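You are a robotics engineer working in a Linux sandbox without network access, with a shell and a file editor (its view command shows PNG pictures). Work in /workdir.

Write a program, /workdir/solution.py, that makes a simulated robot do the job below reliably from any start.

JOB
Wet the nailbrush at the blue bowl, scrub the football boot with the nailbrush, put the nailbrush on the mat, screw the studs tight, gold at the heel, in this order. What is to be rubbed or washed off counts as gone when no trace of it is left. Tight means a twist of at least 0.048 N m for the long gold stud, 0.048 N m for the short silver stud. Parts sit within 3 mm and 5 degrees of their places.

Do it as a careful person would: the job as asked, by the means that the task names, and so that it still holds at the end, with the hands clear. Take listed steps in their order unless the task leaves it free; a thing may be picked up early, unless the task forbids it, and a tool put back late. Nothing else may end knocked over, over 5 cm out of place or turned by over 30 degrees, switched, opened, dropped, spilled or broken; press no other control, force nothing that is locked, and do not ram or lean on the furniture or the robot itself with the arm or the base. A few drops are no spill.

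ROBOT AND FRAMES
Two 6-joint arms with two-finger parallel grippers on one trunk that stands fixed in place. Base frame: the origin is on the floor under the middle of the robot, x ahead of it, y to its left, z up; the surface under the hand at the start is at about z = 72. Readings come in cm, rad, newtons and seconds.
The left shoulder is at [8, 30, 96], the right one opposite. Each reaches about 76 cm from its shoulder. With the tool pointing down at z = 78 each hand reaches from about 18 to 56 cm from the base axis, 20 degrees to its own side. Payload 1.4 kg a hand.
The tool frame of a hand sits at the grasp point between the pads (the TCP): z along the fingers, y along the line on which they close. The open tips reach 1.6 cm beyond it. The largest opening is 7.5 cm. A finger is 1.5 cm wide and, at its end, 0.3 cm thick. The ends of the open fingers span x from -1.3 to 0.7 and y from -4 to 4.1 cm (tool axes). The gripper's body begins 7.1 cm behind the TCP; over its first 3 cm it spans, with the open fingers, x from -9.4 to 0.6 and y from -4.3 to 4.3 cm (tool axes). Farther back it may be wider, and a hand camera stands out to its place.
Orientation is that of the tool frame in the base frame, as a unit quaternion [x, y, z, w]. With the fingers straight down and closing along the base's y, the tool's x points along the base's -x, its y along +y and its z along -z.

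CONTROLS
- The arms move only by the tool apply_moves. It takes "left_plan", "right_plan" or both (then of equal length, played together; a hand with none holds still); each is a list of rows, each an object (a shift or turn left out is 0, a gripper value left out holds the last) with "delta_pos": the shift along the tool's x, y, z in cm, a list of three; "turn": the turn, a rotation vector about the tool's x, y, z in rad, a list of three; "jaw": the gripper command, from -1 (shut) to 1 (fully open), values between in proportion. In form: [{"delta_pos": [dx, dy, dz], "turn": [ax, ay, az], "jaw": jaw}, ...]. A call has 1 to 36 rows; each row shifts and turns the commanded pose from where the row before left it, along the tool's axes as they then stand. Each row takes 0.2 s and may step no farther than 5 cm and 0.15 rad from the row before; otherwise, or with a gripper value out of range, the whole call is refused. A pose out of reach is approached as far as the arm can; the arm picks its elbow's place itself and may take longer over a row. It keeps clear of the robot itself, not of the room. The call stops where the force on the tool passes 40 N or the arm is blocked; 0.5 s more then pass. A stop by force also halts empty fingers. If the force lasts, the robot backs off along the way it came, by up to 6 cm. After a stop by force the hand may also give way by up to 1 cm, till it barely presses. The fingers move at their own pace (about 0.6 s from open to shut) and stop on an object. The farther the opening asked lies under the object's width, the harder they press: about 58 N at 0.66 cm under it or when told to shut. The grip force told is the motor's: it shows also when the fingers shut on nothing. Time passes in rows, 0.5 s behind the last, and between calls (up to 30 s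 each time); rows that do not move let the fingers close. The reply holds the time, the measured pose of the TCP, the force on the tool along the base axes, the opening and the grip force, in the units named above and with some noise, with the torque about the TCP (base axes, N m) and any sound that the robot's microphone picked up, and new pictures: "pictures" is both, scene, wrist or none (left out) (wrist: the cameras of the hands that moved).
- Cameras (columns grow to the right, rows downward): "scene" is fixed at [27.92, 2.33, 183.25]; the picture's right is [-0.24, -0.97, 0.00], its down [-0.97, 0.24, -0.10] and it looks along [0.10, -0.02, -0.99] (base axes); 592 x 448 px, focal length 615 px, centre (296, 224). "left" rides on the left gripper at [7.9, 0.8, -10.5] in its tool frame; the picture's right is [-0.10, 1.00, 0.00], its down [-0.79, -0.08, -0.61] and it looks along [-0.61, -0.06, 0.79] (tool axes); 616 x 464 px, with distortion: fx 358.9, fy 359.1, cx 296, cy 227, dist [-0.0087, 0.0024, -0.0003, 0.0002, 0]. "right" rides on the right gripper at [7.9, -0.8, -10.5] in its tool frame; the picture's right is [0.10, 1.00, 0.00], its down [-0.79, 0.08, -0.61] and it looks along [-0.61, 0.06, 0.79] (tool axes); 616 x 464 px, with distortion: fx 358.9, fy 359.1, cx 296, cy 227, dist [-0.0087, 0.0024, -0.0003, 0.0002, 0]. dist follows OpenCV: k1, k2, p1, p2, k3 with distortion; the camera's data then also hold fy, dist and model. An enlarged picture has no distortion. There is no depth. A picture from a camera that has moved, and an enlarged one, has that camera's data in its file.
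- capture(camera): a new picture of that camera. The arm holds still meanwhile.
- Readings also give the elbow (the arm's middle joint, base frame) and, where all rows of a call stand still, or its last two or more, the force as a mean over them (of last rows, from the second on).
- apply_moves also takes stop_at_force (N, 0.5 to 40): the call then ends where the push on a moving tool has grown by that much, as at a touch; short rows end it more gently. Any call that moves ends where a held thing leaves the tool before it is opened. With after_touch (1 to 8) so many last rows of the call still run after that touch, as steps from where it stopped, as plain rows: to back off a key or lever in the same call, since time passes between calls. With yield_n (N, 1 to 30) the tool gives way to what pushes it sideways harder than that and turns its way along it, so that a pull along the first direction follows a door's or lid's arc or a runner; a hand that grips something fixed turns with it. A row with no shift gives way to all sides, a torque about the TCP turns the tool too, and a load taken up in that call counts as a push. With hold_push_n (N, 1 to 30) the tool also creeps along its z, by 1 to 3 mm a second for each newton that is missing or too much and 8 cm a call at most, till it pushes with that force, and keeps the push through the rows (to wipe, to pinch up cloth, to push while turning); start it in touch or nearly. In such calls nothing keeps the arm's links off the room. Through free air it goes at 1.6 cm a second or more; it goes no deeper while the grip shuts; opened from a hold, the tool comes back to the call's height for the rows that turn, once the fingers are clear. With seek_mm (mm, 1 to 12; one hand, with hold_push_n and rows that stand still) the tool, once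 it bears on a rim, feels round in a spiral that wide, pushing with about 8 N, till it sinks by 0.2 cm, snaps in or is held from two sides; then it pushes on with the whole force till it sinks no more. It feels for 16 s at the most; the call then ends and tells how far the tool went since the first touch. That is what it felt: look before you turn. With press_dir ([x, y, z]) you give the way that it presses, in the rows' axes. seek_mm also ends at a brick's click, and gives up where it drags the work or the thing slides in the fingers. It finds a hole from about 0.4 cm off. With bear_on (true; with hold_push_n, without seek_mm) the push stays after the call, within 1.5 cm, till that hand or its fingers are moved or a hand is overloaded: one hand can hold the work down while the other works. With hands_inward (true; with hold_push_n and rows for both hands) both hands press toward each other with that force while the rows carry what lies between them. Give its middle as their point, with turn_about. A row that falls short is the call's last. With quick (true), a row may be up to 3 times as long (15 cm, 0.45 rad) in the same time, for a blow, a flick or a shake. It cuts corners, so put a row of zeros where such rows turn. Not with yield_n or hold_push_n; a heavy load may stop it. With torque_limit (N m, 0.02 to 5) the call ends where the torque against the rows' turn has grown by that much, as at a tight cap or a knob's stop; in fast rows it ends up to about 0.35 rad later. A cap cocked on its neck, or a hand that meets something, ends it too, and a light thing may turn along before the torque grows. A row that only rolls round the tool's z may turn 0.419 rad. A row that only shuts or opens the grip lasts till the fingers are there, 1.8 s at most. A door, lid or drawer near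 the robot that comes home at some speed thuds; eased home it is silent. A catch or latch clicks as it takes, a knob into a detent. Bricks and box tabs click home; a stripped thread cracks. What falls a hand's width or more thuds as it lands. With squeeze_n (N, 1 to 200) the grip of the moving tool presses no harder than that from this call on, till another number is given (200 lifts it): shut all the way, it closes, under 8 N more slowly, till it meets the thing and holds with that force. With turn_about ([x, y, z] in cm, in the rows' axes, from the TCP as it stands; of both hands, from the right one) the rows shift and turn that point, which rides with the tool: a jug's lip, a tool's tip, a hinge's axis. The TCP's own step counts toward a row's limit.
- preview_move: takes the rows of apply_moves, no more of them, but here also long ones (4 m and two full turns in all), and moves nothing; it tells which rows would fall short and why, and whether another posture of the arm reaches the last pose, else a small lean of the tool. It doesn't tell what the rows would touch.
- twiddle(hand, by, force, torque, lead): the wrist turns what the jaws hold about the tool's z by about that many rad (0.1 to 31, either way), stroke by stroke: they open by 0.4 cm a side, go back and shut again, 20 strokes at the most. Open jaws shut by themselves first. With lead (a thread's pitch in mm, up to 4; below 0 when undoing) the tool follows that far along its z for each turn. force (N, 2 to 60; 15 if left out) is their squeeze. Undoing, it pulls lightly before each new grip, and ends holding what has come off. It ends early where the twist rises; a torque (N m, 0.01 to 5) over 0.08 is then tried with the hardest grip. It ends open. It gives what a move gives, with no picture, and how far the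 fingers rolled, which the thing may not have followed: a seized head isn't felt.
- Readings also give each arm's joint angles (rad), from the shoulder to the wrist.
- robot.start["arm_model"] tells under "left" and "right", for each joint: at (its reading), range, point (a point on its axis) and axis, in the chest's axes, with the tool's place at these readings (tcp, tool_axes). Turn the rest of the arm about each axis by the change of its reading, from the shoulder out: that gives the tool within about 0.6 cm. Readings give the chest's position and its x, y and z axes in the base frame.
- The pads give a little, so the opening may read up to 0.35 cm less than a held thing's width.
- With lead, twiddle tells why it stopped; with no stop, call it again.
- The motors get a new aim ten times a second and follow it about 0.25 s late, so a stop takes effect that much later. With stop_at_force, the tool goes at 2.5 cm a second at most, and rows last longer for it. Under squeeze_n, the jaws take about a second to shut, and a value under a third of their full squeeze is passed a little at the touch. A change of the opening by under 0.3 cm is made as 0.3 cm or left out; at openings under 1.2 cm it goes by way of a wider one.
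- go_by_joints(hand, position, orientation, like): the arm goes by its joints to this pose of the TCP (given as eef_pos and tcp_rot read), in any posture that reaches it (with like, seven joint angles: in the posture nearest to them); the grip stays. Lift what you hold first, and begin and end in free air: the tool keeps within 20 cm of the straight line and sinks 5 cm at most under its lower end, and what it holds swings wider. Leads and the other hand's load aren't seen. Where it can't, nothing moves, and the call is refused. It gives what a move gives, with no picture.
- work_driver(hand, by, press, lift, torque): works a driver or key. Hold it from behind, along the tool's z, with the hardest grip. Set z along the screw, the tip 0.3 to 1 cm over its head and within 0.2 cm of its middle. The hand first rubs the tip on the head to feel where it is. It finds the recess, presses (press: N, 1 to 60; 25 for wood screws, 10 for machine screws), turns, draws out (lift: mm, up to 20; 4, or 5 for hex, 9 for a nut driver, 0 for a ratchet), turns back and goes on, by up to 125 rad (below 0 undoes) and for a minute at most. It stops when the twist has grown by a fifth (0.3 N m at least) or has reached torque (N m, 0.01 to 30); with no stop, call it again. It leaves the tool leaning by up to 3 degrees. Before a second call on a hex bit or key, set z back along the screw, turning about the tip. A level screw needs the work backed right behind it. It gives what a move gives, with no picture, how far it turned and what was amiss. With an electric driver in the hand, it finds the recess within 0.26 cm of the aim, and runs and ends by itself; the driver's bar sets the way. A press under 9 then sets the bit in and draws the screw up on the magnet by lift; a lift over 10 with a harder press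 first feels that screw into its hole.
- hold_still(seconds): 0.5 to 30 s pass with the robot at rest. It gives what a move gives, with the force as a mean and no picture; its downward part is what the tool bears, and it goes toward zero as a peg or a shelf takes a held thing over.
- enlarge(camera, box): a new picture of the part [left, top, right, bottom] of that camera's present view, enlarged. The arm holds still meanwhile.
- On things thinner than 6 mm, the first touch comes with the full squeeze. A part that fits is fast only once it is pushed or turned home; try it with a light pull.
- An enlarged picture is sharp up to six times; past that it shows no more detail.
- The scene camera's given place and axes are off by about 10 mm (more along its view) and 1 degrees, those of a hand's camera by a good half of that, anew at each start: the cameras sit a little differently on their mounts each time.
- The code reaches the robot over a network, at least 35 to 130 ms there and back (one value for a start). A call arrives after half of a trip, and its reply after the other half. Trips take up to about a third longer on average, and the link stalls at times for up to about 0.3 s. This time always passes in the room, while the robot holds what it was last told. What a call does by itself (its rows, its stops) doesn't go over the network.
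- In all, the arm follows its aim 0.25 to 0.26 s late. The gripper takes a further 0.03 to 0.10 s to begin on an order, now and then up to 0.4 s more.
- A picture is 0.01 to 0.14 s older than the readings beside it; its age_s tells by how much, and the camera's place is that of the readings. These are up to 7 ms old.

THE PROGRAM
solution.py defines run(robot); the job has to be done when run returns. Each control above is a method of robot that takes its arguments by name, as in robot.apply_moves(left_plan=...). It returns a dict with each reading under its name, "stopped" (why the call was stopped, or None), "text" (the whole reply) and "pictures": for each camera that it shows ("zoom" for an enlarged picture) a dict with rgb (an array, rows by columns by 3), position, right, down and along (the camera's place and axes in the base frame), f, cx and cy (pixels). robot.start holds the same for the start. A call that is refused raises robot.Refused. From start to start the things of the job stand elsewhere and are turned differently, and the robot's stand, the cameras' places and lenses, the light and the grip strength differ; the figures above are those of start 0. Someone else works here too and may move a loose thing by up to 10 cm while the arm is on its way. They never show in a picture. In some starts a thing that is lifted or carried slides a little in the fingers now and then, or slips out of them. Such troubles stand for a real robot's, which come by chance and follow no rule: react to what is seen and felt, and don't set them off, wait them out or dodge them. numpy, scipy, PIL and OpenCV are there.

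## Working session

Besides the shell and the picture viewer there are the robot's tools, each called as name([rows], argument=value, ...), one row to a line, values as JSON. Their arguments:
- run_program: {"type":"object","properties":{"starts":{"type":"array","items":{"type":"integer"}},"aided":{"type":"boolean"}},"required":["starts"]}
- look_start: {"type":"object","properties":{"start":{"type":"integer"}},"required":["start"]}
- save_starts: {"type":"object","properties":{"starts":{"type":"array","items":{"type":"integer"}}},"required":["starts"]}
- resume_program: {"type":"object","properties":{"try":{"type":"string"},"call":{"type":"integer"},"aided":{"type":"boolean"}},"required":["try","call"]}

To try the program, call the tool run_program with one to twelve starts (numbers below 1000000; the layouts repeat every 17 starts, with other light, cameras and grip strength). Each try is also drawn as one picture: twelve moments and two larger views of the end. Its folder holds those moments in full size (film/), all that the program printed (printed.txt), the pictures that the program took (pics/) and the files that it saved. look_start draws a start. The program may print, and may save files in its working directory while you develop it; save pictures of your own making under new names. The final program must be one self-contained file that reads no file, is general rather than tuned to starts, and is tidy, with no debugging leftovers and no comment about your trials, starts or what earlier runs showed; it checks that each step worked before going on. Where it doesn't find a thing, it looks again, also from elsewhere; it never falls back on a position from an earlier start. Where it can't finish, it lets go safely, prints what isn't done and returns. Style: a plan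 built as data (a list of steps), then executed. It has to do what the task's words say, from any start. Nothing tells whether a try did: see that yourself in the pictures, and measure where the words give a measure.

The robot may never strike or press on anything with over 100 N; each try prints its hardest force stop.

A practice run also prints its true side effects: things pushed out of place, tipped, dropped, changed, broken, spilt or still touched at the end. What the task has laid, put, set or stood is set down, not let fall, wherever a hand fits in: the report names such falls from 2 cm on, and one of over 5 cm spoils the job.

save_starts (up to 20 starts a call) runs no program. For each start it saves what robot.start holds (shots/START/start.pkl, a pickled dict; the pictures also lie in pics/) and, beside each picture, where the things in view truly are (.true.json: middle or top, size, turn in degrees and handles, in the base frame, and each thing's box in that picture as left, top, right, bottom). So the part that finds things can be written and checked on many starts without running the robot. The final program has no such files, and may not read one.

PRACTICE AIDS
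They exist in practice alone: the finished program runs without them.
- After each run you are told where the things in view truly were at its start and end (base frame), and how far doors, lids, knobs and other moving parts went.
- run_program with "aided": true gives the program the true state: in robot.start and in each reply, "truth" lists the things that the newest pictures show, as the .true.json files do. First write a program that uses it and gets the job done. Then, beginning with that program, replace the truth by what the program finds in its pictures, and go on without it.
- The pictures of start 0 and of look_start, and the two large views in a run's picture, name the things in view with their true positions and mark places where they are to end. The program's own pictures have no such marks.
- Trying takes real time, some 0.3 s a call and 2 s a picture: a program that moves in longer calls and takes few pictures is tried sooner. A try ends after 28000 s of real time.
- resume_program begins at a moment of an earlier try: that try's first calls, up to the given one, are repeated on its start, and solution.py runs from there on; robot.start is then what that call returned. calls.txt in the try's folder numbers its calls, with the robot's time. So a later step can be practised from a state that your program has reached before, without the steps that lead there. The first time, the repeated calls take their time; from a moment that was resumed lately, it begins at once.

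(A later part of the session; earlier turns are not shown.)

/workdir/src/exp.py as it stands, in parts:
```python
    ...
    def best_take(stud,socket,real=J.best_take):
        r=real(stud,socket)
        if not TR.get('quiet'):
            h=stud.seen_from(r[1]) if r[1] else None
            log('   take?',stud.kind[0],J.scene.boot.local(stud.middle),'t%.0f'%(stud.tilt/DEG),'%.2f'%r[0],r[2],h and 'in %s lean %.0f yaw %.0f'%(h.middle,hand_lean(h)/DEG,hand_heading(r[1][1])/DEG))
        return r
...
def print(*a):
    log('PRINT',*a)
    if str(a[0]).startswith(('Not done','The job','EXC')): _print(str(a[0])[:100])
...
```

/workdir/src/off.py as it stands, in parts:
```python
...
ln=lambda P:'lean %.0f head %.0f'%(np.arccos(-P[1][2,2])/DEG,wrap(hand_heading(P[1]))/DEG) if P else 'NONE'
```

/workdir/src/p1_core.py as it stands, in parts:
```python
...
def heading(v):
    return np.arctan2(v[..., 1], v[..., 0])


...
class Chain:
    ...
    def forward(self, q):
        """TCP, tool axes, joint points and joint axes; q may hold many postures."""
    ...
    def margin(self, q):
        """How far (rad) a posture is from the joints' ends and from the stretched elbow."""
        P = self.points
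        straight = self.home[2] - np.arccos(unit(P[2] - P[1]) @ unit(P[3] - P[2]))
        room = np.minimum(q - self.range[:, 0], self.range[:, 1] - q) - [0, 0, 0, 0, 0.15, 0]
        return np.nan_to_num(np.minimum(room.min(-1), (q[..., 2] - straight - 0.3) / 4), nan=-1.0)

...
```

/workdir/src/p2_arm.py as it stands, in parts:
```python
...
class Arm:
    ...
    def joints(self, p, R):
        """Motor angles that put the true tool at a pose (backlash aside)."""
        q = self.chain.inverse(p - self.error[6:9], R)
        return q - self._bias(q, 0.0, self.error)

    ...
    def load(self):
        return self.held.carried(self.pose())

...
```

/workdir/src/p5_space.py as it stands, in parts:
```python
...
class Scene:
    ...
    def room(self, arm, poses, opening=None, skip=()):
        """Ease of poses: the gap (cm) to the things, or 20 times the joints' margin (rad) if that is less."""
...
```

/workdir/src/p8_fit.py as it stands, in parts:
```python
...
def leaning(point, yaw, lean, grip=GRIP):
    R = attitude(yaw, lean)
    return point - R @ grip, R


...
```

run_program(starts=[142,143,147,150,152,139,141,146,136,138,149,151], aided=true)

```text
start 142: the program ran to its end; ended at 2448 s after 1128 calls; force stops 0; side effects: none; picture: runs/032_start142/film.png
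truly, at the start (base frame, cm): nailbrush middle [46.8, -19.3, 74.1], turned 119.0 degrees; blue bowl middle [62.5, -22.9, 74.5], turned -143.0 degrees; football boot middle [55.0, 14.0, 82.0], turned -90.0 degrees; mat top [41.5, -20.0, 72.3], turned -90.0 degrees; long gold stud middle [35.0, 19.6, 72.8], turned 99.0 degrees; long gold stud middle [39.0, 11.7, 74.1], turned 87.0 degrees; short silver stud middle [38.3, 27.0, 73.9], turned 23.0 degrees; short silver stud middle [42.5, 16.5, 74.3], turned -39.0 degrees; short silver stud middle [34.8, 6.8, 72.9], turned -121.0 degrees; short silver stud middle [41.4, -2.5, 73.9], turned -140.0 degrees; iron shoe last middle [55.0, 14.0, 79.0], turned -90.0 degrees; small green work board middle [50.0, 14.0, 72.9], turned -90.0 degrees
truly, at the end (base frame, cm): nailbrush middle [41.0, -19.4, 74.1], turned -42.0 degrees; blue bowl middle [62.5, -22.9, 74.5], turned -143.0 degrees; football boot middle [55.2, 14.0, 82.0], turned -90.0 degrees; mat top [41.5, -20.0, 72.3], turned -90.0 degrees; long gold stud middle [53.1, 23.7, 87.1], turned -8.0 degrees; long gold stud middle [57.2, 23.7, 87.1], turned -96.0 degrees; short silver stud middle [52.2, 5.5, 86.9], turned -178.0 degrees; short silver stud middle [58.5, 11.2, 86.9], turned 131.0 degrees; short silver stud middle [52.2, 11.2, 86.9], turned -84.0 degrees; short silver stud middle [57.7, 5.5, 86.9], turned 6.0 degrees
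The job is done.

start 143: the program ran to its end; ended at 2679 s after 1347 calls; force stops 0; side effects: none; picture: runs/032_start143/film.png
truly, at the start (base frame, cm): nailbrush middle [31.2, -10.4, 74.1], turned -70.0 degrees; blue bowl middle [51.6, -13.8, 74.5], turned 90.0 degrees; football boot middle [50.0, 19.0, 82.0], turned -90.0 degrees; mat top [36.5, -15.0, 72.3], turned -90.0 degrees; long gold stud middle [37.5, 26.5, 74.5], turned -90.0 degrees; long gold stud middle [33.4, 16.3, 74.1], turned -130.0 degrees; short silver stud middle [28.8, 34.4, 73.0], turned 55.0 degrees; short silver stud middle [40.0, 18.0, 73.9], turned 82.0 degrees; short silver stud middle [30.9, 10.9, 73.0], turned -142.0 degrees; short silver stud middle [36.2, -0.3, 73.9], turned 11.0 degrees; iron shoe last middle [50.0, 19.0, 79.0], turned -90.0 degrees; small green work board middle [45.0, 19.0, 72.9], turned -90.0 degrees
truly, at the end (base frame, cm): nailbrush middle [36.1, -16.3, 74.1], turned 120.0 degrees; blue bowl middle [51.6, -13.8, 74.5], turned 90.0 degrees; football boot middle [50.0, 19.1, 82.0], turned -90.0 degrees; mat top [36.5, -15.0, 72.3], turned -90.0 degrees; long gold stud middle [47.9, 28.8, 87.1], turned 30.0 degrees; long gold stud middle [52.0, 28.8, 87.1], turned 89.0 degrees; short silver stud middle [47.1, 16.3, 86.9], turned -140.0 degrees; short silver stud middle [47.1, 10.6, 86.9], turned -145.0 degrees; short silver stud middle [53.4, 16.3, 86.9], turned 72.0 degrees; short silver stud middle [52.6, 10.6, 86.9], turned -171.0 degrees
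The job is done.

start 147: the program ran to its end; ended at 2585 s after 1243 calls; force stops 0; side effects: none; picture: runs/032_start147/film.png
truly, at the start (base frame, cm): nailbrush middle [34.8, -30.1, 74.1], turned 14.0 degrees; blue bowl middle [51.3, -22.0, 74.5], turned 88.0 degrees; football boot middle [50.0, 9.0, 82.0], turned -90.0 degrees; mat top [36.5, -25.0, 72.3], turned -90.0 degrees; long gold stud middle [29.7, 18.5, 72.9], turned 67.0 degrees; long gold stud middle [33.2, 4.1, 74.1], turned -130.0 degrees; short silver stud middle [40.9, 21.5, 73.9], turned -79.0 degrees; short silver stud middle [39.7, 11.8, 73.8], turned 56.0 degrees; short silver stud middle [37.3, -10.4, 73.9], turned 137.0 degrees; iron shoe last middle [50.0, 9.0, 79.0], turned -90.0 degrees; small green work board middle [45.0, 9.0, 72.9], turned -90.0 degrees; leaflet middle [80.9, 43.5, 85.3], turned -90.0 degrees
truly, at the end (base frame, cm): nailbrush middle [36.4, -25.0, 74.1], turned -70.0 degrees; blue bowl middle [51.2, -22.1, 74.5], turned 87.0 degrees; football boot middle [50.3, 9.0, 82.0], turned -90.0 degrees; mat top [36.5, -25.0, 72.3], turned -90.0 degrees; long gold stud middle [48.3, 18.7, 87.1], turned 106.0 degrees; long gold stud middle [52.4, 18.7, 87.1], turned 29.0 degrees; short silver stud middle [47.4, 0.5, 86.9], turned 54.0 degrees; short silver stud middle [47.4, 6.2, 86.9], turned 148.0 degrees; short silver stud middle [53.7, 6.2, 86.9], turned -166.0 degrees; short silver stud middle [52.9, 0.5, 86.9], turned -63.0 degrees
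The job is done.

start 150: the program ran to its end; ended at 2582 s after 1252 calls; force stops 0; side effects: none; picture: runs/032_start150/film.png
truly, at the start (base frame, cm): nailbrush middle [40.6, -24.5, 74.1], turned 84.0 degrees; blue bowl middle [62.1, -21.0, 74.5], turned -162.0 degrees; football boot middle [55.0, 14.0, 82.0], turned -90.0 degrees; mat top [41.5, -20.0, 72.3], turned -90.0 degrees; long gold stud middle [40.8, 29.4, 74.0], turned -104.0 degrees; long gold stud middle [33.5, 11.3, 72.8], turned 46.0 degrees; short silver stud middle [39.0, 32.7, 73.9], turned -49.0 degrees; short silver stud middle [35.8, 21.2, 73.0], turned -46.0 degrees; short silver stud middle [37.8, 9.3, 73.9], turned -30.0 degrees; short silver stud middle [39.1, 1.5, 73.9], turned -9.0 degrees; iron shoe last middle [55.0, 14.0, 79.0], turned -90.0 degrees; small green work board middle [50.0, 14.0, 72.9], turned -90.0 degrees
truly, at the end (base frame, cm): nailbrush middle [41.4, -21.7, 74.1], turned -60.0 degrees; blue bowl middle [62.0, -21.0, 74.5], turned -162.0 degrees; football boot middle [55.1, 13.9, 82.0], turned -91.0 degrees; mat top [41.5, -20.0, 72.3], turned -90.0 degrees; long gold stud middle [57.2, 23.6, 87.1], turned -50.0 degrees; long gold stud middle [53.1, 23.6, 87.1], turned 115.0 degrees; short silver stud middle [52.1, 11.1, 86.9], turned 115.0 degrees; short silver stud middle [58.4, 11.1, 86.9], turned 72.0 degrees; short silver stud middle [57.6, 5.4, 86.9], turned 124.0 degrees; short silver stud middle [52.1, 5.4, 86.9], turned 108.0 degrees
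The job is done.

start 152: the program ran to its end; ended at 2458 s after 1147 calls; force stops 1, the hardest at 40 N; side effects: none; picture: runs/032_start152/film.png
truly, at the start (base frame, cm): nailbrush middle [32.6, -16.1, 74.1], turned -132.0 degrees; blue bowl middle [56.5, -16.1, 74.5], turned -14.0 degrees; football boot middle [50.0, 19.0, 82.0], turned -90.0 degrees; mat top [36.5, -15.0, 72.3], turned -90.0 degrees; long gold stud middle [37.5, 26.5, 74.5], turned -90.0 degrees; long gold stud middle [41.2, 18.3, 73.8], turned -117.0 degrees; short silver stud middle [30.5, 29.2, 73.0], turned -74.0 degrees; short silver stud middle [32.1, 21.7, 73.9], turned 23.0 degrees; short silver stud middle [34.6, 15.2, 73.9], turned 133.0 degrees; short silver stud middle [40.1, 7.1, 73.9], turned -108.0 degrees; iron shoe last middle [50.0, 19.0, 79.0], turned -90.0 degrees; small green work board middle [45.0, 19.0, 72.9], turned -90.0 degrees
truly, at the end (base frame, cm): nailbrush middle [36.1, -14.5, 74.1], turned -110.0 degrees; blue bowl middle [56.4, -16.1, 74.5], turned -14.0 degrees; football boot middle [50.1, 19.0, 82.0], turned -89.0 degrees; mat top [36.5, -15.0, 72.3], turned -90.0 degrees; long gold stud middle [52.0, 28.8, 87.1], turned 90.0 degrees; long gold stud middle [47.9, 28.7, 87.1], turned 104.0 degrees; short silver stud middle [47.2, 16.2, 86.9], turned 13.0 degrees; short silver stud middle [47.2, 10.5, 86.9], turned -114.0 degrees; short silver stud middle [52.7, 10.6, 86.9], turned -110.0 degrees; short silver stud middle [53.5, 16.3, 86.9], turned 16.0 degrees
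The job is done.

start 139: the program ran to its end; ended at 2312 s after 1159 calls; force stops 0; side effects: none; picture: runs/032_start139/film.png
truly, at the start (base frame, cm): nailbrush middle [38.0, -23.5, 74.1], turned 91.0 degrees; blue bowl middle [58.7, -20.3, 74.5], turned -5.0 degrees; football boot middle [50.0, 14.0, 82.0], turned -90.0 degrees; mat top [36.5, -20.0, 72.3], turned -90.0 degrees; long gold stud middle [33.5, 24.5, 73.8], turned -76.0 degrees; long gold stud middle [40.5, 8.6, 74.1], turned -23.0 degrees; short silver stud middle [35.3, 30.7, 73.9], turned -113.0 degrees; short silver stud middle [39.5, 19.3, 73.9], turned 62.0 degrees; short silver stud middle [35.4, 2.2, 73.8], turned 48.0 degrees; short silver stud middle [48.4, -1.2, 73.9], turned -46.0 degrees; iron shoe last middle [50.0, 14.0, 79.0], turned -90.0 degrees; small green work board middle [45.0, 14.0, 72.9], turned -90.0 degrees
truly, at the end (base frame, cm): nailbrush middle [36.2, -19.7, 74.1], turned -101.0 degrees; blue bowl middle [58.7, -20.3, 74.5], turned -5.0 degrees; football boot middle [50.0, 14.2, 82.0], turned -90.0 degrees; mat top [36.5, -20.0, 72.3], turned -90.0 degrees; long gold stud middle [47.9, 23.9, 87.1], turned 174.0 degrees; long gold stud middle [52.0, 23.9, 87.1], turned 114.0 degrees; short silver stud middle [52.7, 5.7, 86.9], turned 64.0 degrees; short silver stud middle [53.4, 11.4, 86.9], turned 160.0 degrees; short silver stud middle [47.2, 5.7, 86.9], turned -22.0 degrees; short silver stud middle [47.1, 11.4, 86.9], turned 37.0 degrees
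The job is done.

start 141: the program ran to its end; ended at 2493 s after 1177 calls; force stops 0; side effects: none; picture: runs/032_start141/film.png
truly, at the start (base frame, cm): nailbrush middle [35.1, -18.9, 74.1], turned 28.0 degrees; blue bowl middle [51.5, -18.5, 74.5], turned 93.0 degrees; football boot middle [50.0, 14.0, 82.0], turned -90.0 degrees; mat top [36.5, -20.0, 72.3], turned -90.0 degrees; long gold stud middle [32.2, 24.1, 74.1], turned -54.0 degrees; long gold stud middle [39.8, 8.4, 74.1], turned 130.0 degrees; short silver stud middle [36.3, 29.4, 73.9], turned 139.0 degrees; short silver stud middle [40.3, 20.3, 73.7], turned 79.0 degrees; short silver stud middle [32.7, 6.8, 73.9], turned -57.0 degrees; short silver stud middle [41.9, 1.4, 73.9], turned -159.0 degrees; iron shoe last middle [50.0, 14.0, 79.0], turned -90.0 degrees; small green work board middle [45.0, 14.0, 72.9], turned -90.0 degrees; leaflet middle [80.9, 48.5, 85.3], turned -90.0 degrees
truly, at the end (base frame, cm): nailbrush middle [36.2, -19.5, 74.1], turned -110.0 degrees; blue bowl middle [51.5, -18.5, 74.5], turned 93.0 degrees; football boot middle [50.3, 13.9, 82.0], turned -91.0 degrees; mat top [36.5, -20.0, 72.3], turned -90.0 degrees; long gold stud middle [52.5, 23.6, 87.1], turned 22.0 degrees; long gold stud middle [48.4, 23.6, 87.1], turned -97.0 degrees; short silver stud middle [53.6, 11.1, 86.9], turned 156.0 degrees; short silver stud middle [47.3, 11.2, 86.9], turned -119.0 degrees; short silver stud middle [52.8, 5.4, 86.9], turned 122.0 degrees; short silver stud middle [47.3, 5.5, 86.9], turned -61.0 degrees
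The job is done.

start 146: the program ran to its end; ended at 2767 s after 1429 calls; force stops 0; side effects: none; picture: runs/032_start146/film.png
truly, at the start (base frame, cm): nailbrush middle [44.0, -20.1, 74.1], turned -69.0 degrees; blue bowl middle [58.6, -23.8, 74.5], turned -49.0 degrees; football boot middle [60.0, 9.0, 82.0], turned -90.0 degrees; mat top [46.5, -25.0, 72.3], turned -90.0 degrees; long gold stud middle [39.4, 16.0, 72.8], turned -117.0 degrees; long gold stud middle [51.6, 4.3, 74.1], turned -42.0 degrees; short silver stud middle [37.4, 30.5, 72.8], turned 27.0 degrees; short silver stud middle [51.7, 11.3, 73.9], turned 140.0 degrees; short silver stud middle [42.9, 1.0, 73.9], turned -115.0 degrees; short silver stud middle [48.3, -7.5, 73.9], turned 60.0 degrees; small green work board middle [55.0, 9.0, 72.9], turned -90.0 degrees; iron shoe last middle [60.0, 9.0, 79.0], turned -90.0 degrees
truly, at the end (base frame, cm): nailbrush middle [45.5, -25.5, 74.1], turned -110.0 degrees; blue bowl middle [58.6, -23.8, 74.5], turned -49.0 degrees; football boot middle [60.2, 9.1, 82.0], turned -90.0 degrees; mat top [46.5, -25.0, 72.3], turned -90.0 degrees; long gold stud middle [58.2, 18.8, 87.1], turned -102.0 degrees; long gold stud middle [62.3, 18.8, 87.1], turned 64.0 degrees; short silver stud middle [57.3, 6.3, 86.9], turned 139.0 degrees; short silver stud middle [63.6, 6.3, 86.9], turned 140.0 degrees; short silver stud middle [62.7, 0.6, 86.9], turned 47.0 degrees; short silver stud middle [57.2, 0.6, 86.9], turned -123.0 degrees
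The job is done.

start 136: the program ran to its end; ended at 2126 s after 1033 calls; force stops 0; side effects: none; picture: runs/032_start136/film.png
truly, at the start (base frame, cm): nailbrush middle [37.1, -24.2, 74.1], turned 94.0 degrees; blue bowl middle [54.9, -23.9, 74.5], turned -18.0 degrees; football boot middle [50.0, 9.0, 82.0], turned -90.0 degrees; mat top [36.5, -25.0, 72.3], turned -90.0 degrees; long gold stud middle [40.4, 15.7, 74.1], turned -122.0 degrees; long gold stud middle [28.1, 5.3, 72.8], turned 9.0 degrees; short silver stud middle [35.8, 26.9, 73.9], turned 66.0 degrees; short silver stud middle [37.5, 11.5, 74.3], turned -39.0 degrees; short silver stud middle [41.5, 4.5, 73.9], turned 89.0 degrees; short silver stud middle [42.5, -9.2, 73.9], turned 153.0 degrees; iron shoe last middle [50.0, 9.0, 79.0], turned -90.0 degrees; small green work board middle [45.0, 9.0, 72.9], turned -90.0 degrees; leaflet middle [80.9, 43.5, 85.3], turned -90.0 degrees
truly, at the end (base frame, cm): nailbrush middle [36.1, -24.8, 74.1], turned -70.0 degrees; blue bowl middle [54.9, -23.9, 74.5], turned -18.0 degrees; football boot middle [50.0, 9.0, 82.0], turned -90.0 degrees; mat top [36.5, -25.0, 72.3], turned -90.0 degrees; long gold stud middle [52.0, 18.6, 87.1], turned 18.0 degrees; long gold stud middle [47.9, 18.7, 87.5], turned -169.0 degrees; short silver stud middle [47.1, 0.5, 86.9], turned -124.0 degrees; short silver stud middle [47.1, 6.2, 86.9], turned 121.0 degrees; short silver stud middle [53.4, 6.1, 86.9], turned -116.0 degrees; short silver stud middle [52.6, 0.4, 86.9], turned -62.0 degrees
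Not done: screw a gold stud tight in the near heel socket

start 138: the program ran to its end; ended at 2481 s after 1161 calls; force stops 0; side effects: none; picture: runs/032_start138/film.png
truly, at the start (base frame, cm): nailbrush middle [42.3, -8.2, 74.1], turned 34.0 degrees; blue bowl middle [71.9, -10.8, 74.5], turned 80.0 degrees; football boot middle [60.0, 24.0, 82.0], turned -90.0 degrees; mat top [46.5, -10.0, 72.3], turned -90.0 degrees; long gold stud middle [42.9, 33.0, 74.1], turned 57.0 degrees; long gold stud middle [51.4, 22.9, 74.1], turned -152.0 degrees; short silver stud middle [49.2, 42.2, 73.9], turned 137.0 degrees; short silver stud middle [44.8, 25.6, 73.9], turned -148.0 degrees; short silver stud middle [40.8, 18.9, 73.0], turned 118.0 degrees; short silver stud middle [49.6, 7.4, 73.9], turned 40.0 degrees; small green work board middle [55.0, 24.0, 72.9], turned -90.0 degrees; iron shoe last middle [60.0, 24.0, 79.0], turned -90.0 degrees
truly, at the end (base frame, cm): nailbrush middle [46.4, -9.8, 74.1], turned -101.0 degrees; blue bowl middle [71.9, -10.8, 74.5], turned 80.0 degrees; football boot middle [60.2, 24.0, 82.0], turned -90.0 degrees; mat top [46.5, -10.0, 72.3], turned -90.0 degrees; long gold stud middle [62.2, 33.7, 87.1], turned -145.0 degrees; long gold stud middle [58.1, 33.7, 87.1], turned 35.0 degrees; short silver stud middle [57.3, 15.5, 86.9], turned -105.0 degrees; short silver stud middle [57.3, 21.2, 86.9], turned 21.0 degrees; short silver stud middle [63.6, 21.2, 86.9], turned -99.0 degrees; short silver stud middle [62.8, 15.5, 86.9], turned -179.0 degrees
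The job is done.

start 149: the program ran to its end; ended at 2574 s after 1261 calls; force stops 0; side effects: none; picture: runs/032_start149/film.png
truly, at the start (base frame, cm): nailbrush middle [49.6, -16.2, 74.1], turned 115.0 degrees; blue bowl middle [68.0, -17.5, 74.5], turned 27.0 degrees; football boot middle [60.0, 19.0, 82.0], turned -90.0 degrees; mat top [46.5, -15.0, 72.3], turned -90.0 degrees; long gold stud middle [39.4, 30.0, 72.8], turned -42.0 degrees; long gold stud middle [44.1, 19.9, 74.1], turned 154.0 degrees; short silver stud middle [54.6, 37.9, 73.9], turned -127.0 degrees; short silver stud middle [40.7, 24.3, 73.0], turned 68.0 degrees; short silver stud middle [51.6, 14.4, 73.9], turned 113.0 degrees; short silver stud middle [43.1, 5.0, 73.9], turned 136.0 degrees; small green work board middle [55.0, 19.0, 72.9], turned -90.0 degrees; iron shoe last middle [60.0, 19.0, 79.0], turned -90.0 degrees
truly, at the end (base frame, cm): nailbrush middle [46.5, -14.8, 74.1], turned 91.0 degrees; blue bowl middle [68.0, -17.5, 74.5], turned 27.0 degrees; football boot middle [60.1, 19.1, 82.0], turned -90.0 degrees; mat top [46.5, -15.0, 72.3], turned -90.0 degrees; long gold stud middle [58.0, 28.8, 87.1], turned -59.0 degrees; long gold stud middle [62.1, 28.8, 87.1], turned -30.0 degrees; short silver stud middle [57.2, 10.6, 86.9], turned 9.0 degrees; short silver stud middle [57.2, 16.3, 86.9], turned -164.0 degrees; short silver stud middle [62.7, 10.6, 86.9], turned -116.0 degrees; short silver stud middle [63.5, 16.3, 86.9], turned -100.0 degrees
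The job is done.

start 151: the program ran to its end; ended at 2365 s after 1099 calls; force stops 0; side effects: none; picture: runs/032_start151/film.png
truly, at the start (base frame, cm): nailbrush middle [29.7, -15.2, 74.1], turned -66.0 degrees; blue bowl middle [54.0, -19.3, 74.5], turned 116.0 degrees; football boot middle [45.0, 19.0, 82.0], turned -90.0 degrees; mat top [31.5, -15.0, 72.3], turned -90.0 degrees; long gold stud middle [37.1, 33.0, 74.1], turned -173.0 degrees; long gold stud middle [28.9, 21.8, 73.8], turned -104.0 degrees; short silver stud middle [41.4, 36.9, 73.9], turned 136.0 degrees; short silver stud middle [36.1, 24.2, 73.9], turned -71.0 degrees; short silver stud middle [37.1, 14.2, 73.9], turned 88.0 degrees; short silver stud middle [31.6, 3.7, 73.9], turned -28.0 degrees; iron shoe last middle [45.0, 19.0, 79.0], turned -90.0 degrees; small green work board middle [40.0, 19.0, 72.9], turned -90.0 degrees; leaflet middle [75.9, 8.5, 85.3], turned -90.0 degrees; leaflet middle [75.9, 53.5, 85.3], turned -90.0 degrees
truly, at the end (base frame, cm): nailbrush middle [31.4, -14.2, 74.1], turned -110.0 degrees; blue bowl middle [54.0, -19.3, 74.5], turned 116.0 degrees; football boot middle [45.3, 19.1, 82.0], turned -90.0 degrees; mat top [31.5, -15.0, 72.3], turned -90.0 degrees; long gold stud middle [47.4, 28.8, 87.1], turned 29.0 degrees; long gold stud middle [43.3, 28.8, 87.1], turned -117.0 degrees; short silver stud middle [42.4, 10.6, 86.9], turned -58.0 degrees; short silver stud middle [48.7, 16.3, 86.9], turned 72.0 degrees; short silver stud middle [42.4, 16.3, 86.9], turned -169.0 degrees; short silver stud middle [47.9, 10.6, 86.9], turned -174.0 degrees
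The job is done.
```

```bash
cd /workdir; for d in runs/032_*; do echo "== $d"; grep -E "TROUBLE|BUG|FAILED|^    !" $d/log.txt | grep -v "torque grew" | cut -c1-170 | uniq -c | head -14; done
```

```text
== runs/032_start136
      6 TROUBLE Trouble('the hand has no room to turn the stud') ['screw_in:378', 'run_down:351', '__init__:391']
      1 FAILED screw a gold stud tight in the near heel socket t 2102.3 cpu 92
      6 TROUBLE Trouble('the hand has no room to turn the stud') ['screw_in:378', 'run_down:351', '__init__:391']
== runs/032_start138
== runs/032_start139
      1     ! 317 apply_moves None left hand out of reach, approached as far as the arm can: row 1 (row 1: joint 6 at its end (1 is at the shoulder); short by 0.2 cm and 0.052 ra
== runs/032_start141
== runs/032_start142
== runs/032_start143
      1     ! 514 apply_moves stopped in row 14 (left hand): the held thing left the tool; the commanded pose is now the measured one stopped in row 14 (left hand): the held thin
      1     ! 755 apply_moves None the left forearm leant on something, up to 8 N
      1     ! 756 apply_moves None the left forearm leant on something, up to 6 N
      1     ! 1149 apply_moves stopped in row 17 (left hand): the held thing left the tool; the commanded pose is now the measured one stopped in row 17 (left hand): the held thi
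== runs/032_start146
== runs/032_start147
== runs/032_start149
      1 TROUBLE Trouble('the stud has slid in the fingers') ['screw_in:374', 'start_thread:295']
== runs/032_start150
== runs/032_start151
== runs/032_start152
      1 TROUBLE Trouble('the right arm cannot reach there') ['wet_brush:311', 'hold_brush:302', 'set_brush:249', 'line:215', 'follow:205', 'aims:195']
      1     ! 996 apply_moves stopped in row 2 (left hand): the force on the tool passed its limit at 40 N (the readings are from after the stop); the commanded pose is now the m
      1 TROUBLE Stopped('stopped in row 2 (left hand): the force on the tool passed its limit at 40 N (the readings are from after the stop); the commanded pose is no ['screw_in:
```

```bash
cd /workdir; sed -n '/start_thread 1/,/FAILED/p' runs/032_start136/log.txt | cut -c1-180 | head -16; grep FROZEN runs/032_start136/log.txt | tail -5; echo; grep -n -B12 -A8 "forearm leant" runs/032_start143/log.txt | cut -c1-200; echo; grep -n -B10 -A6 "passed its limit" runs/032_start152/log.txt | cut -c1-200 | head -24
```

```text
t2075 #1002 start_thread 1
   see 168 g 0.53 mid [47.74 18.53 91.11] t0 y72 in [ 0.27 -0.01  1.42] lean 45 | old stud [47.3, 18.6, 91.5] y-47.0 t1
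   seat 169 0.46 [48.38 18.53 86.26] [ 0.09 -0.11 -0.14]
   see 170 g 0.56 mid [48.19 18.3  87.42] t0 y72 in [ 0.27 -0.    1.42] lean 45 | old stud [47.7, 18.5, 87.7] y-47.0 t1
   seat 171 0.36 [48.38 18.35 86.46] [ 0.1  -0.3   0.06]
   see 172 g 0.54 mid [48.4  18.43 87.22] t1 y73 in [ 0.26 -0.    1.43] lean 45 | old stud [47.9, 18.6, 87.6] y-47.0 t0
   seat 173 0.32 [48.31 18.35 86.37] [ 0.02 -0.29 -0.03]
    first turn 46 -76 t2095 at [48.44 18.45 87.25] yaw -75.2 open 1.82 grip 35.1 F [-4.5 -1.8  0.1] M [0.09, 0.21, 0.08]  
    pulled t2097 at [48.42 18.45 87.2 ] yaw -75.4 open 1.82 grip 35.2 F [ 0.  -2.2 -7.2] M [0.01, -0.05, 0.05]  
    pulled t2098 at [48.4  18.45 87.21] yaw -75.4 open 1.82 grip 35.6 F [-1.2 -1.5 -7.2] M [-0.07, -0.06, 0.05]  
   see 174 g 0.54 mid [48.42 18.4  87.1 ] t1 y-49 in [0.25 0.01 1.43] lean 44 | old stud [47.9, 18.7, 87.5] y-169.0 t0
t2102 #1024 run_down 1
TROUBLE Trouble('the hand has no room to turn the stud') ['screw_in:378', 'run_down:351', '__init__:391']
PRINT screw a gold stud tight in the near heel socket: the hand has no room to turn the stud
t2102 #1024 run_down 1
TROUBLE Trouble('the hand has no room to turn the stud') ['screw_in:378', 'run_down:351', '__init__:391']
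FROZEN state12.pkl at call 953
FROZEN state13.pkl at call 1024
FROZEN state14.pkl at call 1025
FROZEN state15.pkl at call 1032
FROZEN state16.pkl at call 1033

334-    turned t1490 at [52.36 17.18 86.95] yaw -75.8 open 1.60 grip 24.1 F [-6.1 -0.9  1. ] M [0.06, 0.08, 0.09]  
335-    shut [ 0.09  0.04 -0.04] t1497 at [52.43 16.88 87.07] yaw 44.4 open 1.82 grip 24.8 F [-3.76  3.09 -0.02] M [-0.06, 0.0, -0.05]  
336-    ! 732 apply_moves stopped in row 9 (left hand): the torque grew by the amount asked; the commanded pose is now the measured one stopped in row 9 (left hand): the torque grew by the amount aske
337-   see 129 s 0.28 mid [52.41 16.94 86.9 ] t0 y13 in [2.39 0.02 3.08] lean 50 | ver stud [53.5, 16.2, 86.9] y73.0 t0
338-   see 130 s 0.40 mid [52.45 16.86 86.83] t0 y14 in [ 0.43 -0.07  1.6 ] lean 50 | ver stud [53.5, 16.2, 86.9] y73.0 t0
339-    shut [-0.1  -0.13 -0.01] t1515 at [52.35 16.73 87.1 ] yaw 13.6 open 1.60 grip 21.9 F [-1.53  1.11  1.34] M [0.03, 0.08, -0.03]  
340-    turned t1518 at [52.22 16.93 87.04] yaw -12.2 open 1.82 grip 26.1 F [ 2.07 -2.04  0.95] M [-0.1, 0.15, 0.27]  
341-DONE screw a silver stud tight in the far middle socket t 1521.1 cpu 88
342-FROZEN state10.pkl at call 747
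343-   take? s [-21.43  15.29 -13.34] t175 7.66 3.1 in [-0.15  0.    1.35] lean 163 yaw -5
344-t1521 #747 take_stud 3.1
345-   exa 131 s 0.37 mid [27.35 34.95 72.75] t177 y-125 in [-1.65  0.46  3.82] lean 168 | ver stud [28.8, 34.4, 73.0] y55.0 t180
346:    ! 755 apply_moves None the left forearm leant on something, up to 8 N
347:    ! 756 apply_moves None the left forearm leant on something, up to 6 N
348-   see 132 s 0.48 mid [27.28 35.09 73.08] t178 y-125 in [0.18 0.16 1.33] lean 162 | ver stud [28.8, 34.4, 73.0] y55.0 t180
349-   see 133 s 0.46 mid [27.3  35.05 73.08] t178 y-125 in [-0.18  0.01  1.39] lean 161 | ver stud [28.8, 34.4, 73.0] y55.0 t180
350-    taken t1544 at [26.97 35.11 73.28] yaw -6.2 open 1.60 grip 36.1 F [ 0.2  -0.1   0.14] M [0.03, 0.0, -0.02]  
351-   see 134 s 0.33 mid [27.49 35.11 75.92] t176 y-124 in [-0.18  0.03  1.41] lean 162 | ver stud [29.0, 34.4, 75.9] y54.0 t179
352-   lay [ -8.5   18.   -12.46] t120
353-t1546 #769 lay_stud
354-   see 135 s 0.35 mid [39.74 37.61 76.14] t120 y-93 in [-0.36 -0.01  1.67] lean 161 | ver stud [40.7, 36.7, 76.4] y86.0 t119
355-   take? s [ -8.84  18.03 -12.46] t121 6.42 3.1 in [-0.15 -0.    1.35] lean 91 yaw 13

454-   see 155 g 0.59 mid [42.31  1.48 73.9 ] t34 y-3 in [ 0.3  -0.1   1.36] lean 46 | old stud [41.6, 1.3, 74.0] y-73.0 t35
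455-   see 156 g 0.60 mid [42.39  1.52 73.92] t34 y-3 in [0.19 0.07 1.37] lean 46 | old stud [41.6, 1.3, 74.0] y-73.0 t35
456-   see 157 g 0.60 mid [42.41  1.54 73.91] t34 y-3 in [0.19 0.01 1.37] lean 46 | old stud [41.6, 1.3, 74.0] y-73.0 t35
457-    taken t2095 at [42.38  1.56 73.95] yaw -38.4 open 1.82 grip 32.7 F [-0.77  0.79  0.56] M [-0.01, -0.03, -0.02]  
458-   see 158 g 0.53 mid [42.34  1.72 76.85] t34 y-3 in [0.18 0.01 1.37] lean 46 | old stud [41.4, 1.4, 76.9] y-73.0 t35
459-t2097 #984 start_thread 1
460-   see 159 g 0.47 mid [48.72 28.82 91.21] t2 y90 in [0.2  0.   1.39] lean 48 | old stud [48.0, 28.4, 91.5] y30.0 t1
461-   seat 160 0.47 [48.78 29.09 86.52] [0.   0.03 0.12]
462-   see 161 g 0.51 mid [48.69 28.83 87.34] t1 y90 in [ 0.18 -0.    1.39] lean 46 | old stud [47.9, 28.4, 87.7] y30.0 t1
463-   seat 162 0.39 [48.82 29.07 86.39] [ 0.05  0.01 -0.01]
464:    ! 996 apply_moves stopped in row 2 (left hand): the force on the tool passed its limit at 40 N (the readings are from after the stop); the commanded pose is now the measured one stopped in row
465:TROUBLE Stopped('stopped in row 2 (left hand): the force on the tool passed its limit at 40 N (the readings are from after the stop); the commanded pose is no ['screw_in:374', 'start_thread:296', 
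466:PRINT screw a gold stud tight in the near heel socket: stopped in row 2 (left hand): the force on the tool passed its limit at 40 N (the readings are from after the stop); the commanded pose is no
467-   see 163 g 0.46 mid [48.78 29.58 90.49] t1 y90 in [0.18 0.01 1.42] lean 48 | old stud [48.0, 29.0, 90.8] y29.0 t3
468-t2113 #999 start_thread 1
469-   see 164 g 0.47 mid [48.73 29.1  91.23] t0 y89 in [ 0.16 -0.    1.45] lean 48 | old stud [47.9, 28.5, 91.6] y28.0 t1
470-    occupied 0.11 False t2116 at [48.66 28.98 91.27] yaw 59.9 open 1.82 grip 32.9 F [-2.3  1.  -1.6] M [0.0, -0.04, 0.02]  
471-   seat 165 0.46 [48.65 29.2  86.44] [-0.12  0.14  0.04]
472-   see 166 g 0.55 mid [48.55 29.07 87.38] t2 y88 in [ 0.13 -0.01  1.44] lean 45 | old stud [47.7, 28.5, 87.6] y28.0 t1
```

```bash
cd /workdir; cat > /tmp/t4.py <<'EOF'
exec(open('/workdir/src/off.py').read()); import cloudpickle_ as cp
J=cp.load(None,'/workdir/runs/032_start136/state13.pkl',Worker,globals())
sc=J.scene; arm=J.left; seat=J.seats[1]; stud=J.screwed[1]
print(seat,stud.p,J.screwed[0].p,J.seats[0], sc.boot.sockets[:2], [ (s.kind,s.p) for s in sc.studs])
st=heading(seat-arm.base); yaws=st+np.arange(-99,100,6)*DEG
print((yaws/DEG).round())
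for lean in (50,45,40,35,53):
    print(lean,sc.room(arm,[leaning(seat+.6*UP,y,lean*DEG) for y in yaws],3.1,(stud,)).round(2))
J=cp.load(None,'/workdir/runs/032_start143/state10.pkl',Worker,globals())
sc=J.scene; arm=J.left
s=[s for s in sc.studs if s.tilt>3 and s.p[1]>30][0]
d,g,o=J.best_take(s,3); print(ln(g),g[0],sc.room(arm,[g],o,(s,)))
q=arm.joints(*g); print(q, arm.chain.margin(q)); p,R,P,A=arm.chain.forward(q+arm.error[:6]); print(P, arm.chain.range)
EOF
python3 /tmp/t4.py; grep -h "leant" runs/0[12]*/log.txt | wc -l;  grep -l "leant" runs/*/log.txt
```

```text
[48.44 18.47 86.23] [48.42 18.39 86.68] [52.63 18.54 86.37] [52.47 18.48 86.23] [[52.37 18.64 86.4 ]
 [48.29 18.65 86.4 ]] [('silver', array([52.94,  0.21, 86.62])), ('silver', array([47.58,  0.2 , 86.57])), ('silver', array([53.9 ,  5.83, 86.56])), ('silver', array([47.66,  5.81, 86.5 ])), ('gold', array([52.63, 18.54, 86.37])), ('gold', array([48.42, 18.39, 86.68]))]
[-114. -108. -102.  -96.  -90.  -84.  -78.  -72.  -66.  -60.  -54.  -48.  -42.  -36.  -30.  -24.  -18.  -12.   -6.   -0.    6.   12.   18.   24.   30.   36.   42.   48.   54.   60.   66.   72.   78.   84.]
50 [-9.   -9.    0.02  0.01  0.01  0.01  0.01  0.    0.   -0.   -0.   -0.   -0.01 -0.01 -0.01 -0.01 -0.01 -0.01 -0.01 -0.01 -0.01 -0.01 -0.   -0.   -0.    0.    0.    0.01  0.01  0.01  0.01  0.02 -9.   -9.  ]
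45 [-9.    0.02  0.02  0.01  0.01  0.01  0.01  0.01  0.    0.    0.   -0.   -0.   -0.   -0.   -0.   -0.   -0.   -0.   -0.   -0.   -0.    0.    0.    0.    0.01  0.01  0.01  0.01  0.01  0.02  0.02  0.02 -9.  ]
40 [-9.    0.02  0.02  0.02  0.02  0.01  0.01  0.01  0.01  0.01  0.01  0.01  0.    0.    0.    0.    0.    0.    0.    0.    0.    0.01  0.01  0.01  0.01  0.01  0.01  0.01  0.02  0.02  0.02  0.02  0.02 -9.  ]
35 [0.03 0.03 0.03 0.02 0.02 0.02 0.02 0.02 0.02 0.02 0.01 0.01 0.01 0.01 0.01 0.01 0.01 0.01 0.01 0.01 0.01 0.01 0.01 0.02 0.02 0.02 0.02 0.02 0.02 0.02 0.03 0.03 0.03 0.03]
53 [-9.   -9.    0.02  0.01  0.01  0.01  0.    0.   -0.   -0.   -0.   -0.01 -0.01 -0.01 -0.01 -0.01 -0.01 -0.01 -0.01 -0.01 -0.01 -0.01 -0.01 -0.   -0.    0.    0.    0.01  0.01  0.01  0.01  0.02 -9.   -9.  ]
lean 16 head -5 [27.37 34.99 74.4 ] [0.45]
[-0.18  0.64  2.12  0.6   1.53 -0.26] 0.39465672385204825
[[  5.99  29.99  91.9 ]
 [  7.96  30.34  95.99]
 [ 23.37  33.1  117.25]
 [ 37.95  35.7   96.83]
 [ 39.73  36.02  88.64]
 [ 35.06  35.18  86.3 ]] [[-2.58  3.02]
 [-1.54  2.06]
 [ 0.03  3.05]
 [-1.54  1.54]
 [ 0.03  3.11]
 [-2.06  2.06]]
16
runs/028_start114/log.txt
runs/032_start143/log.txt
```

```bash
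cd /workdir; grep -n -B5 "leant" runs/028_start114/log.txt | cut -c1-190 | head -40; sed -n 750,758p runs/032_start143/calls.txt; ls runs/032_start143/film
```

```text
319-DONE screw a silver stud tight in the far middle socket t 1387.1 cpu 59
320-FROZEN state10.pkl at call 684
321-   take? s [-21.56  -3.42 -13.35] t176 7.59 3.1 in [ 0.22 -0.    1.32] lean 163 yaw -30
322-t1387 #684 take_stud 3.1
323-   exa 114 s 0.36 mid [33.45 15.18 72.86] t177 y-151 in [-0.99  0.19  3.78] lean 167 | ver stud [33.7, 15.8, 73.0] y-149.0 t180
324:    ! 690 apply_moves None the left forearm leant on something, up to 15 N
325:    ! 691 apply_moves None the left forearm leant on something, up to 15 N
326:    ! 692 apply_moves None the left forearm leant on something, up to 15 N
327:    ! 693 apply_moves None the left forearm leant on something, up to 27 N
328:    ! 694 apply_moves None the left forearm leant on something, up to 27 N
329-   see 115 s 0.38 mid [33.41 15.12 72.92] t179 y-150 in [-0.81  0.15  3.41] lean 161 | ver stud [33.7, 15.8, 73.0] y-149.0 t180
330:    ! 696 apply_moves None the left forearm leant on something, up to 9 N
331:    ! 697 apply_moves None the left forearm leant on something, up to 5 N
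332:    ! 698 apply_moves None the left forearm leant on something, up to 5 N
333:    ! 699 apply_moves None the left forearm leant on something, up to 4 N
334-   see 116 s 0.42 mid [33.4  15.07 72.95] t178 y-151 in [-0.18  0.08  1.68] lean 164 | ver stud [33.7, 15.8, 73.0] y-149.0 t180
335:    ! 701 apply_moves None the left forearm leant on something, up to 8 N
336:    ! 702 apply_moves None the left forearm leant on something, up to 8 N
337:    ! 703 apply_moves None the left forearm leant on something, up to 9 N
338:    ! 704 apply_moves None the left forearm leant on something, up to 8 N
339-   see 117 s 0.40 mid [33.4  15.12 72.99] t177 y-151 in [-0.34  0.13  1.74] lean 163 | ver stud [33.7, 15.8, 73.0] y-149.0 t180
340:    ! 706 apply_moves None the left forearm leant on something, up to 10 N
341:    ! 707 apply_moves None the left forearm leant on something, up to 10 N
342:    ! 708 apply_moves None the left forearm leant on something, up to 11 N
750 1526.9 s go_by_joints
751 1527.7 s apply_moves
752 1527.7 s enlarge
753 1529.5 s apply_moves
754 1530.5 s apply_moves
755 1531.8 s apply_moves
756 1532.8 s apply_moves
757 1533.7 s apply_moves
758 1534.7 s apply_moves
00_0s.png
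01_58s.png
02_140s.png
03_246s.png
04_389s.png
05_601s.png
06_921s.png
07_1139s.png
08_1404s.png
09_1729s.png
10_2359s.png
11_2679s.png
```

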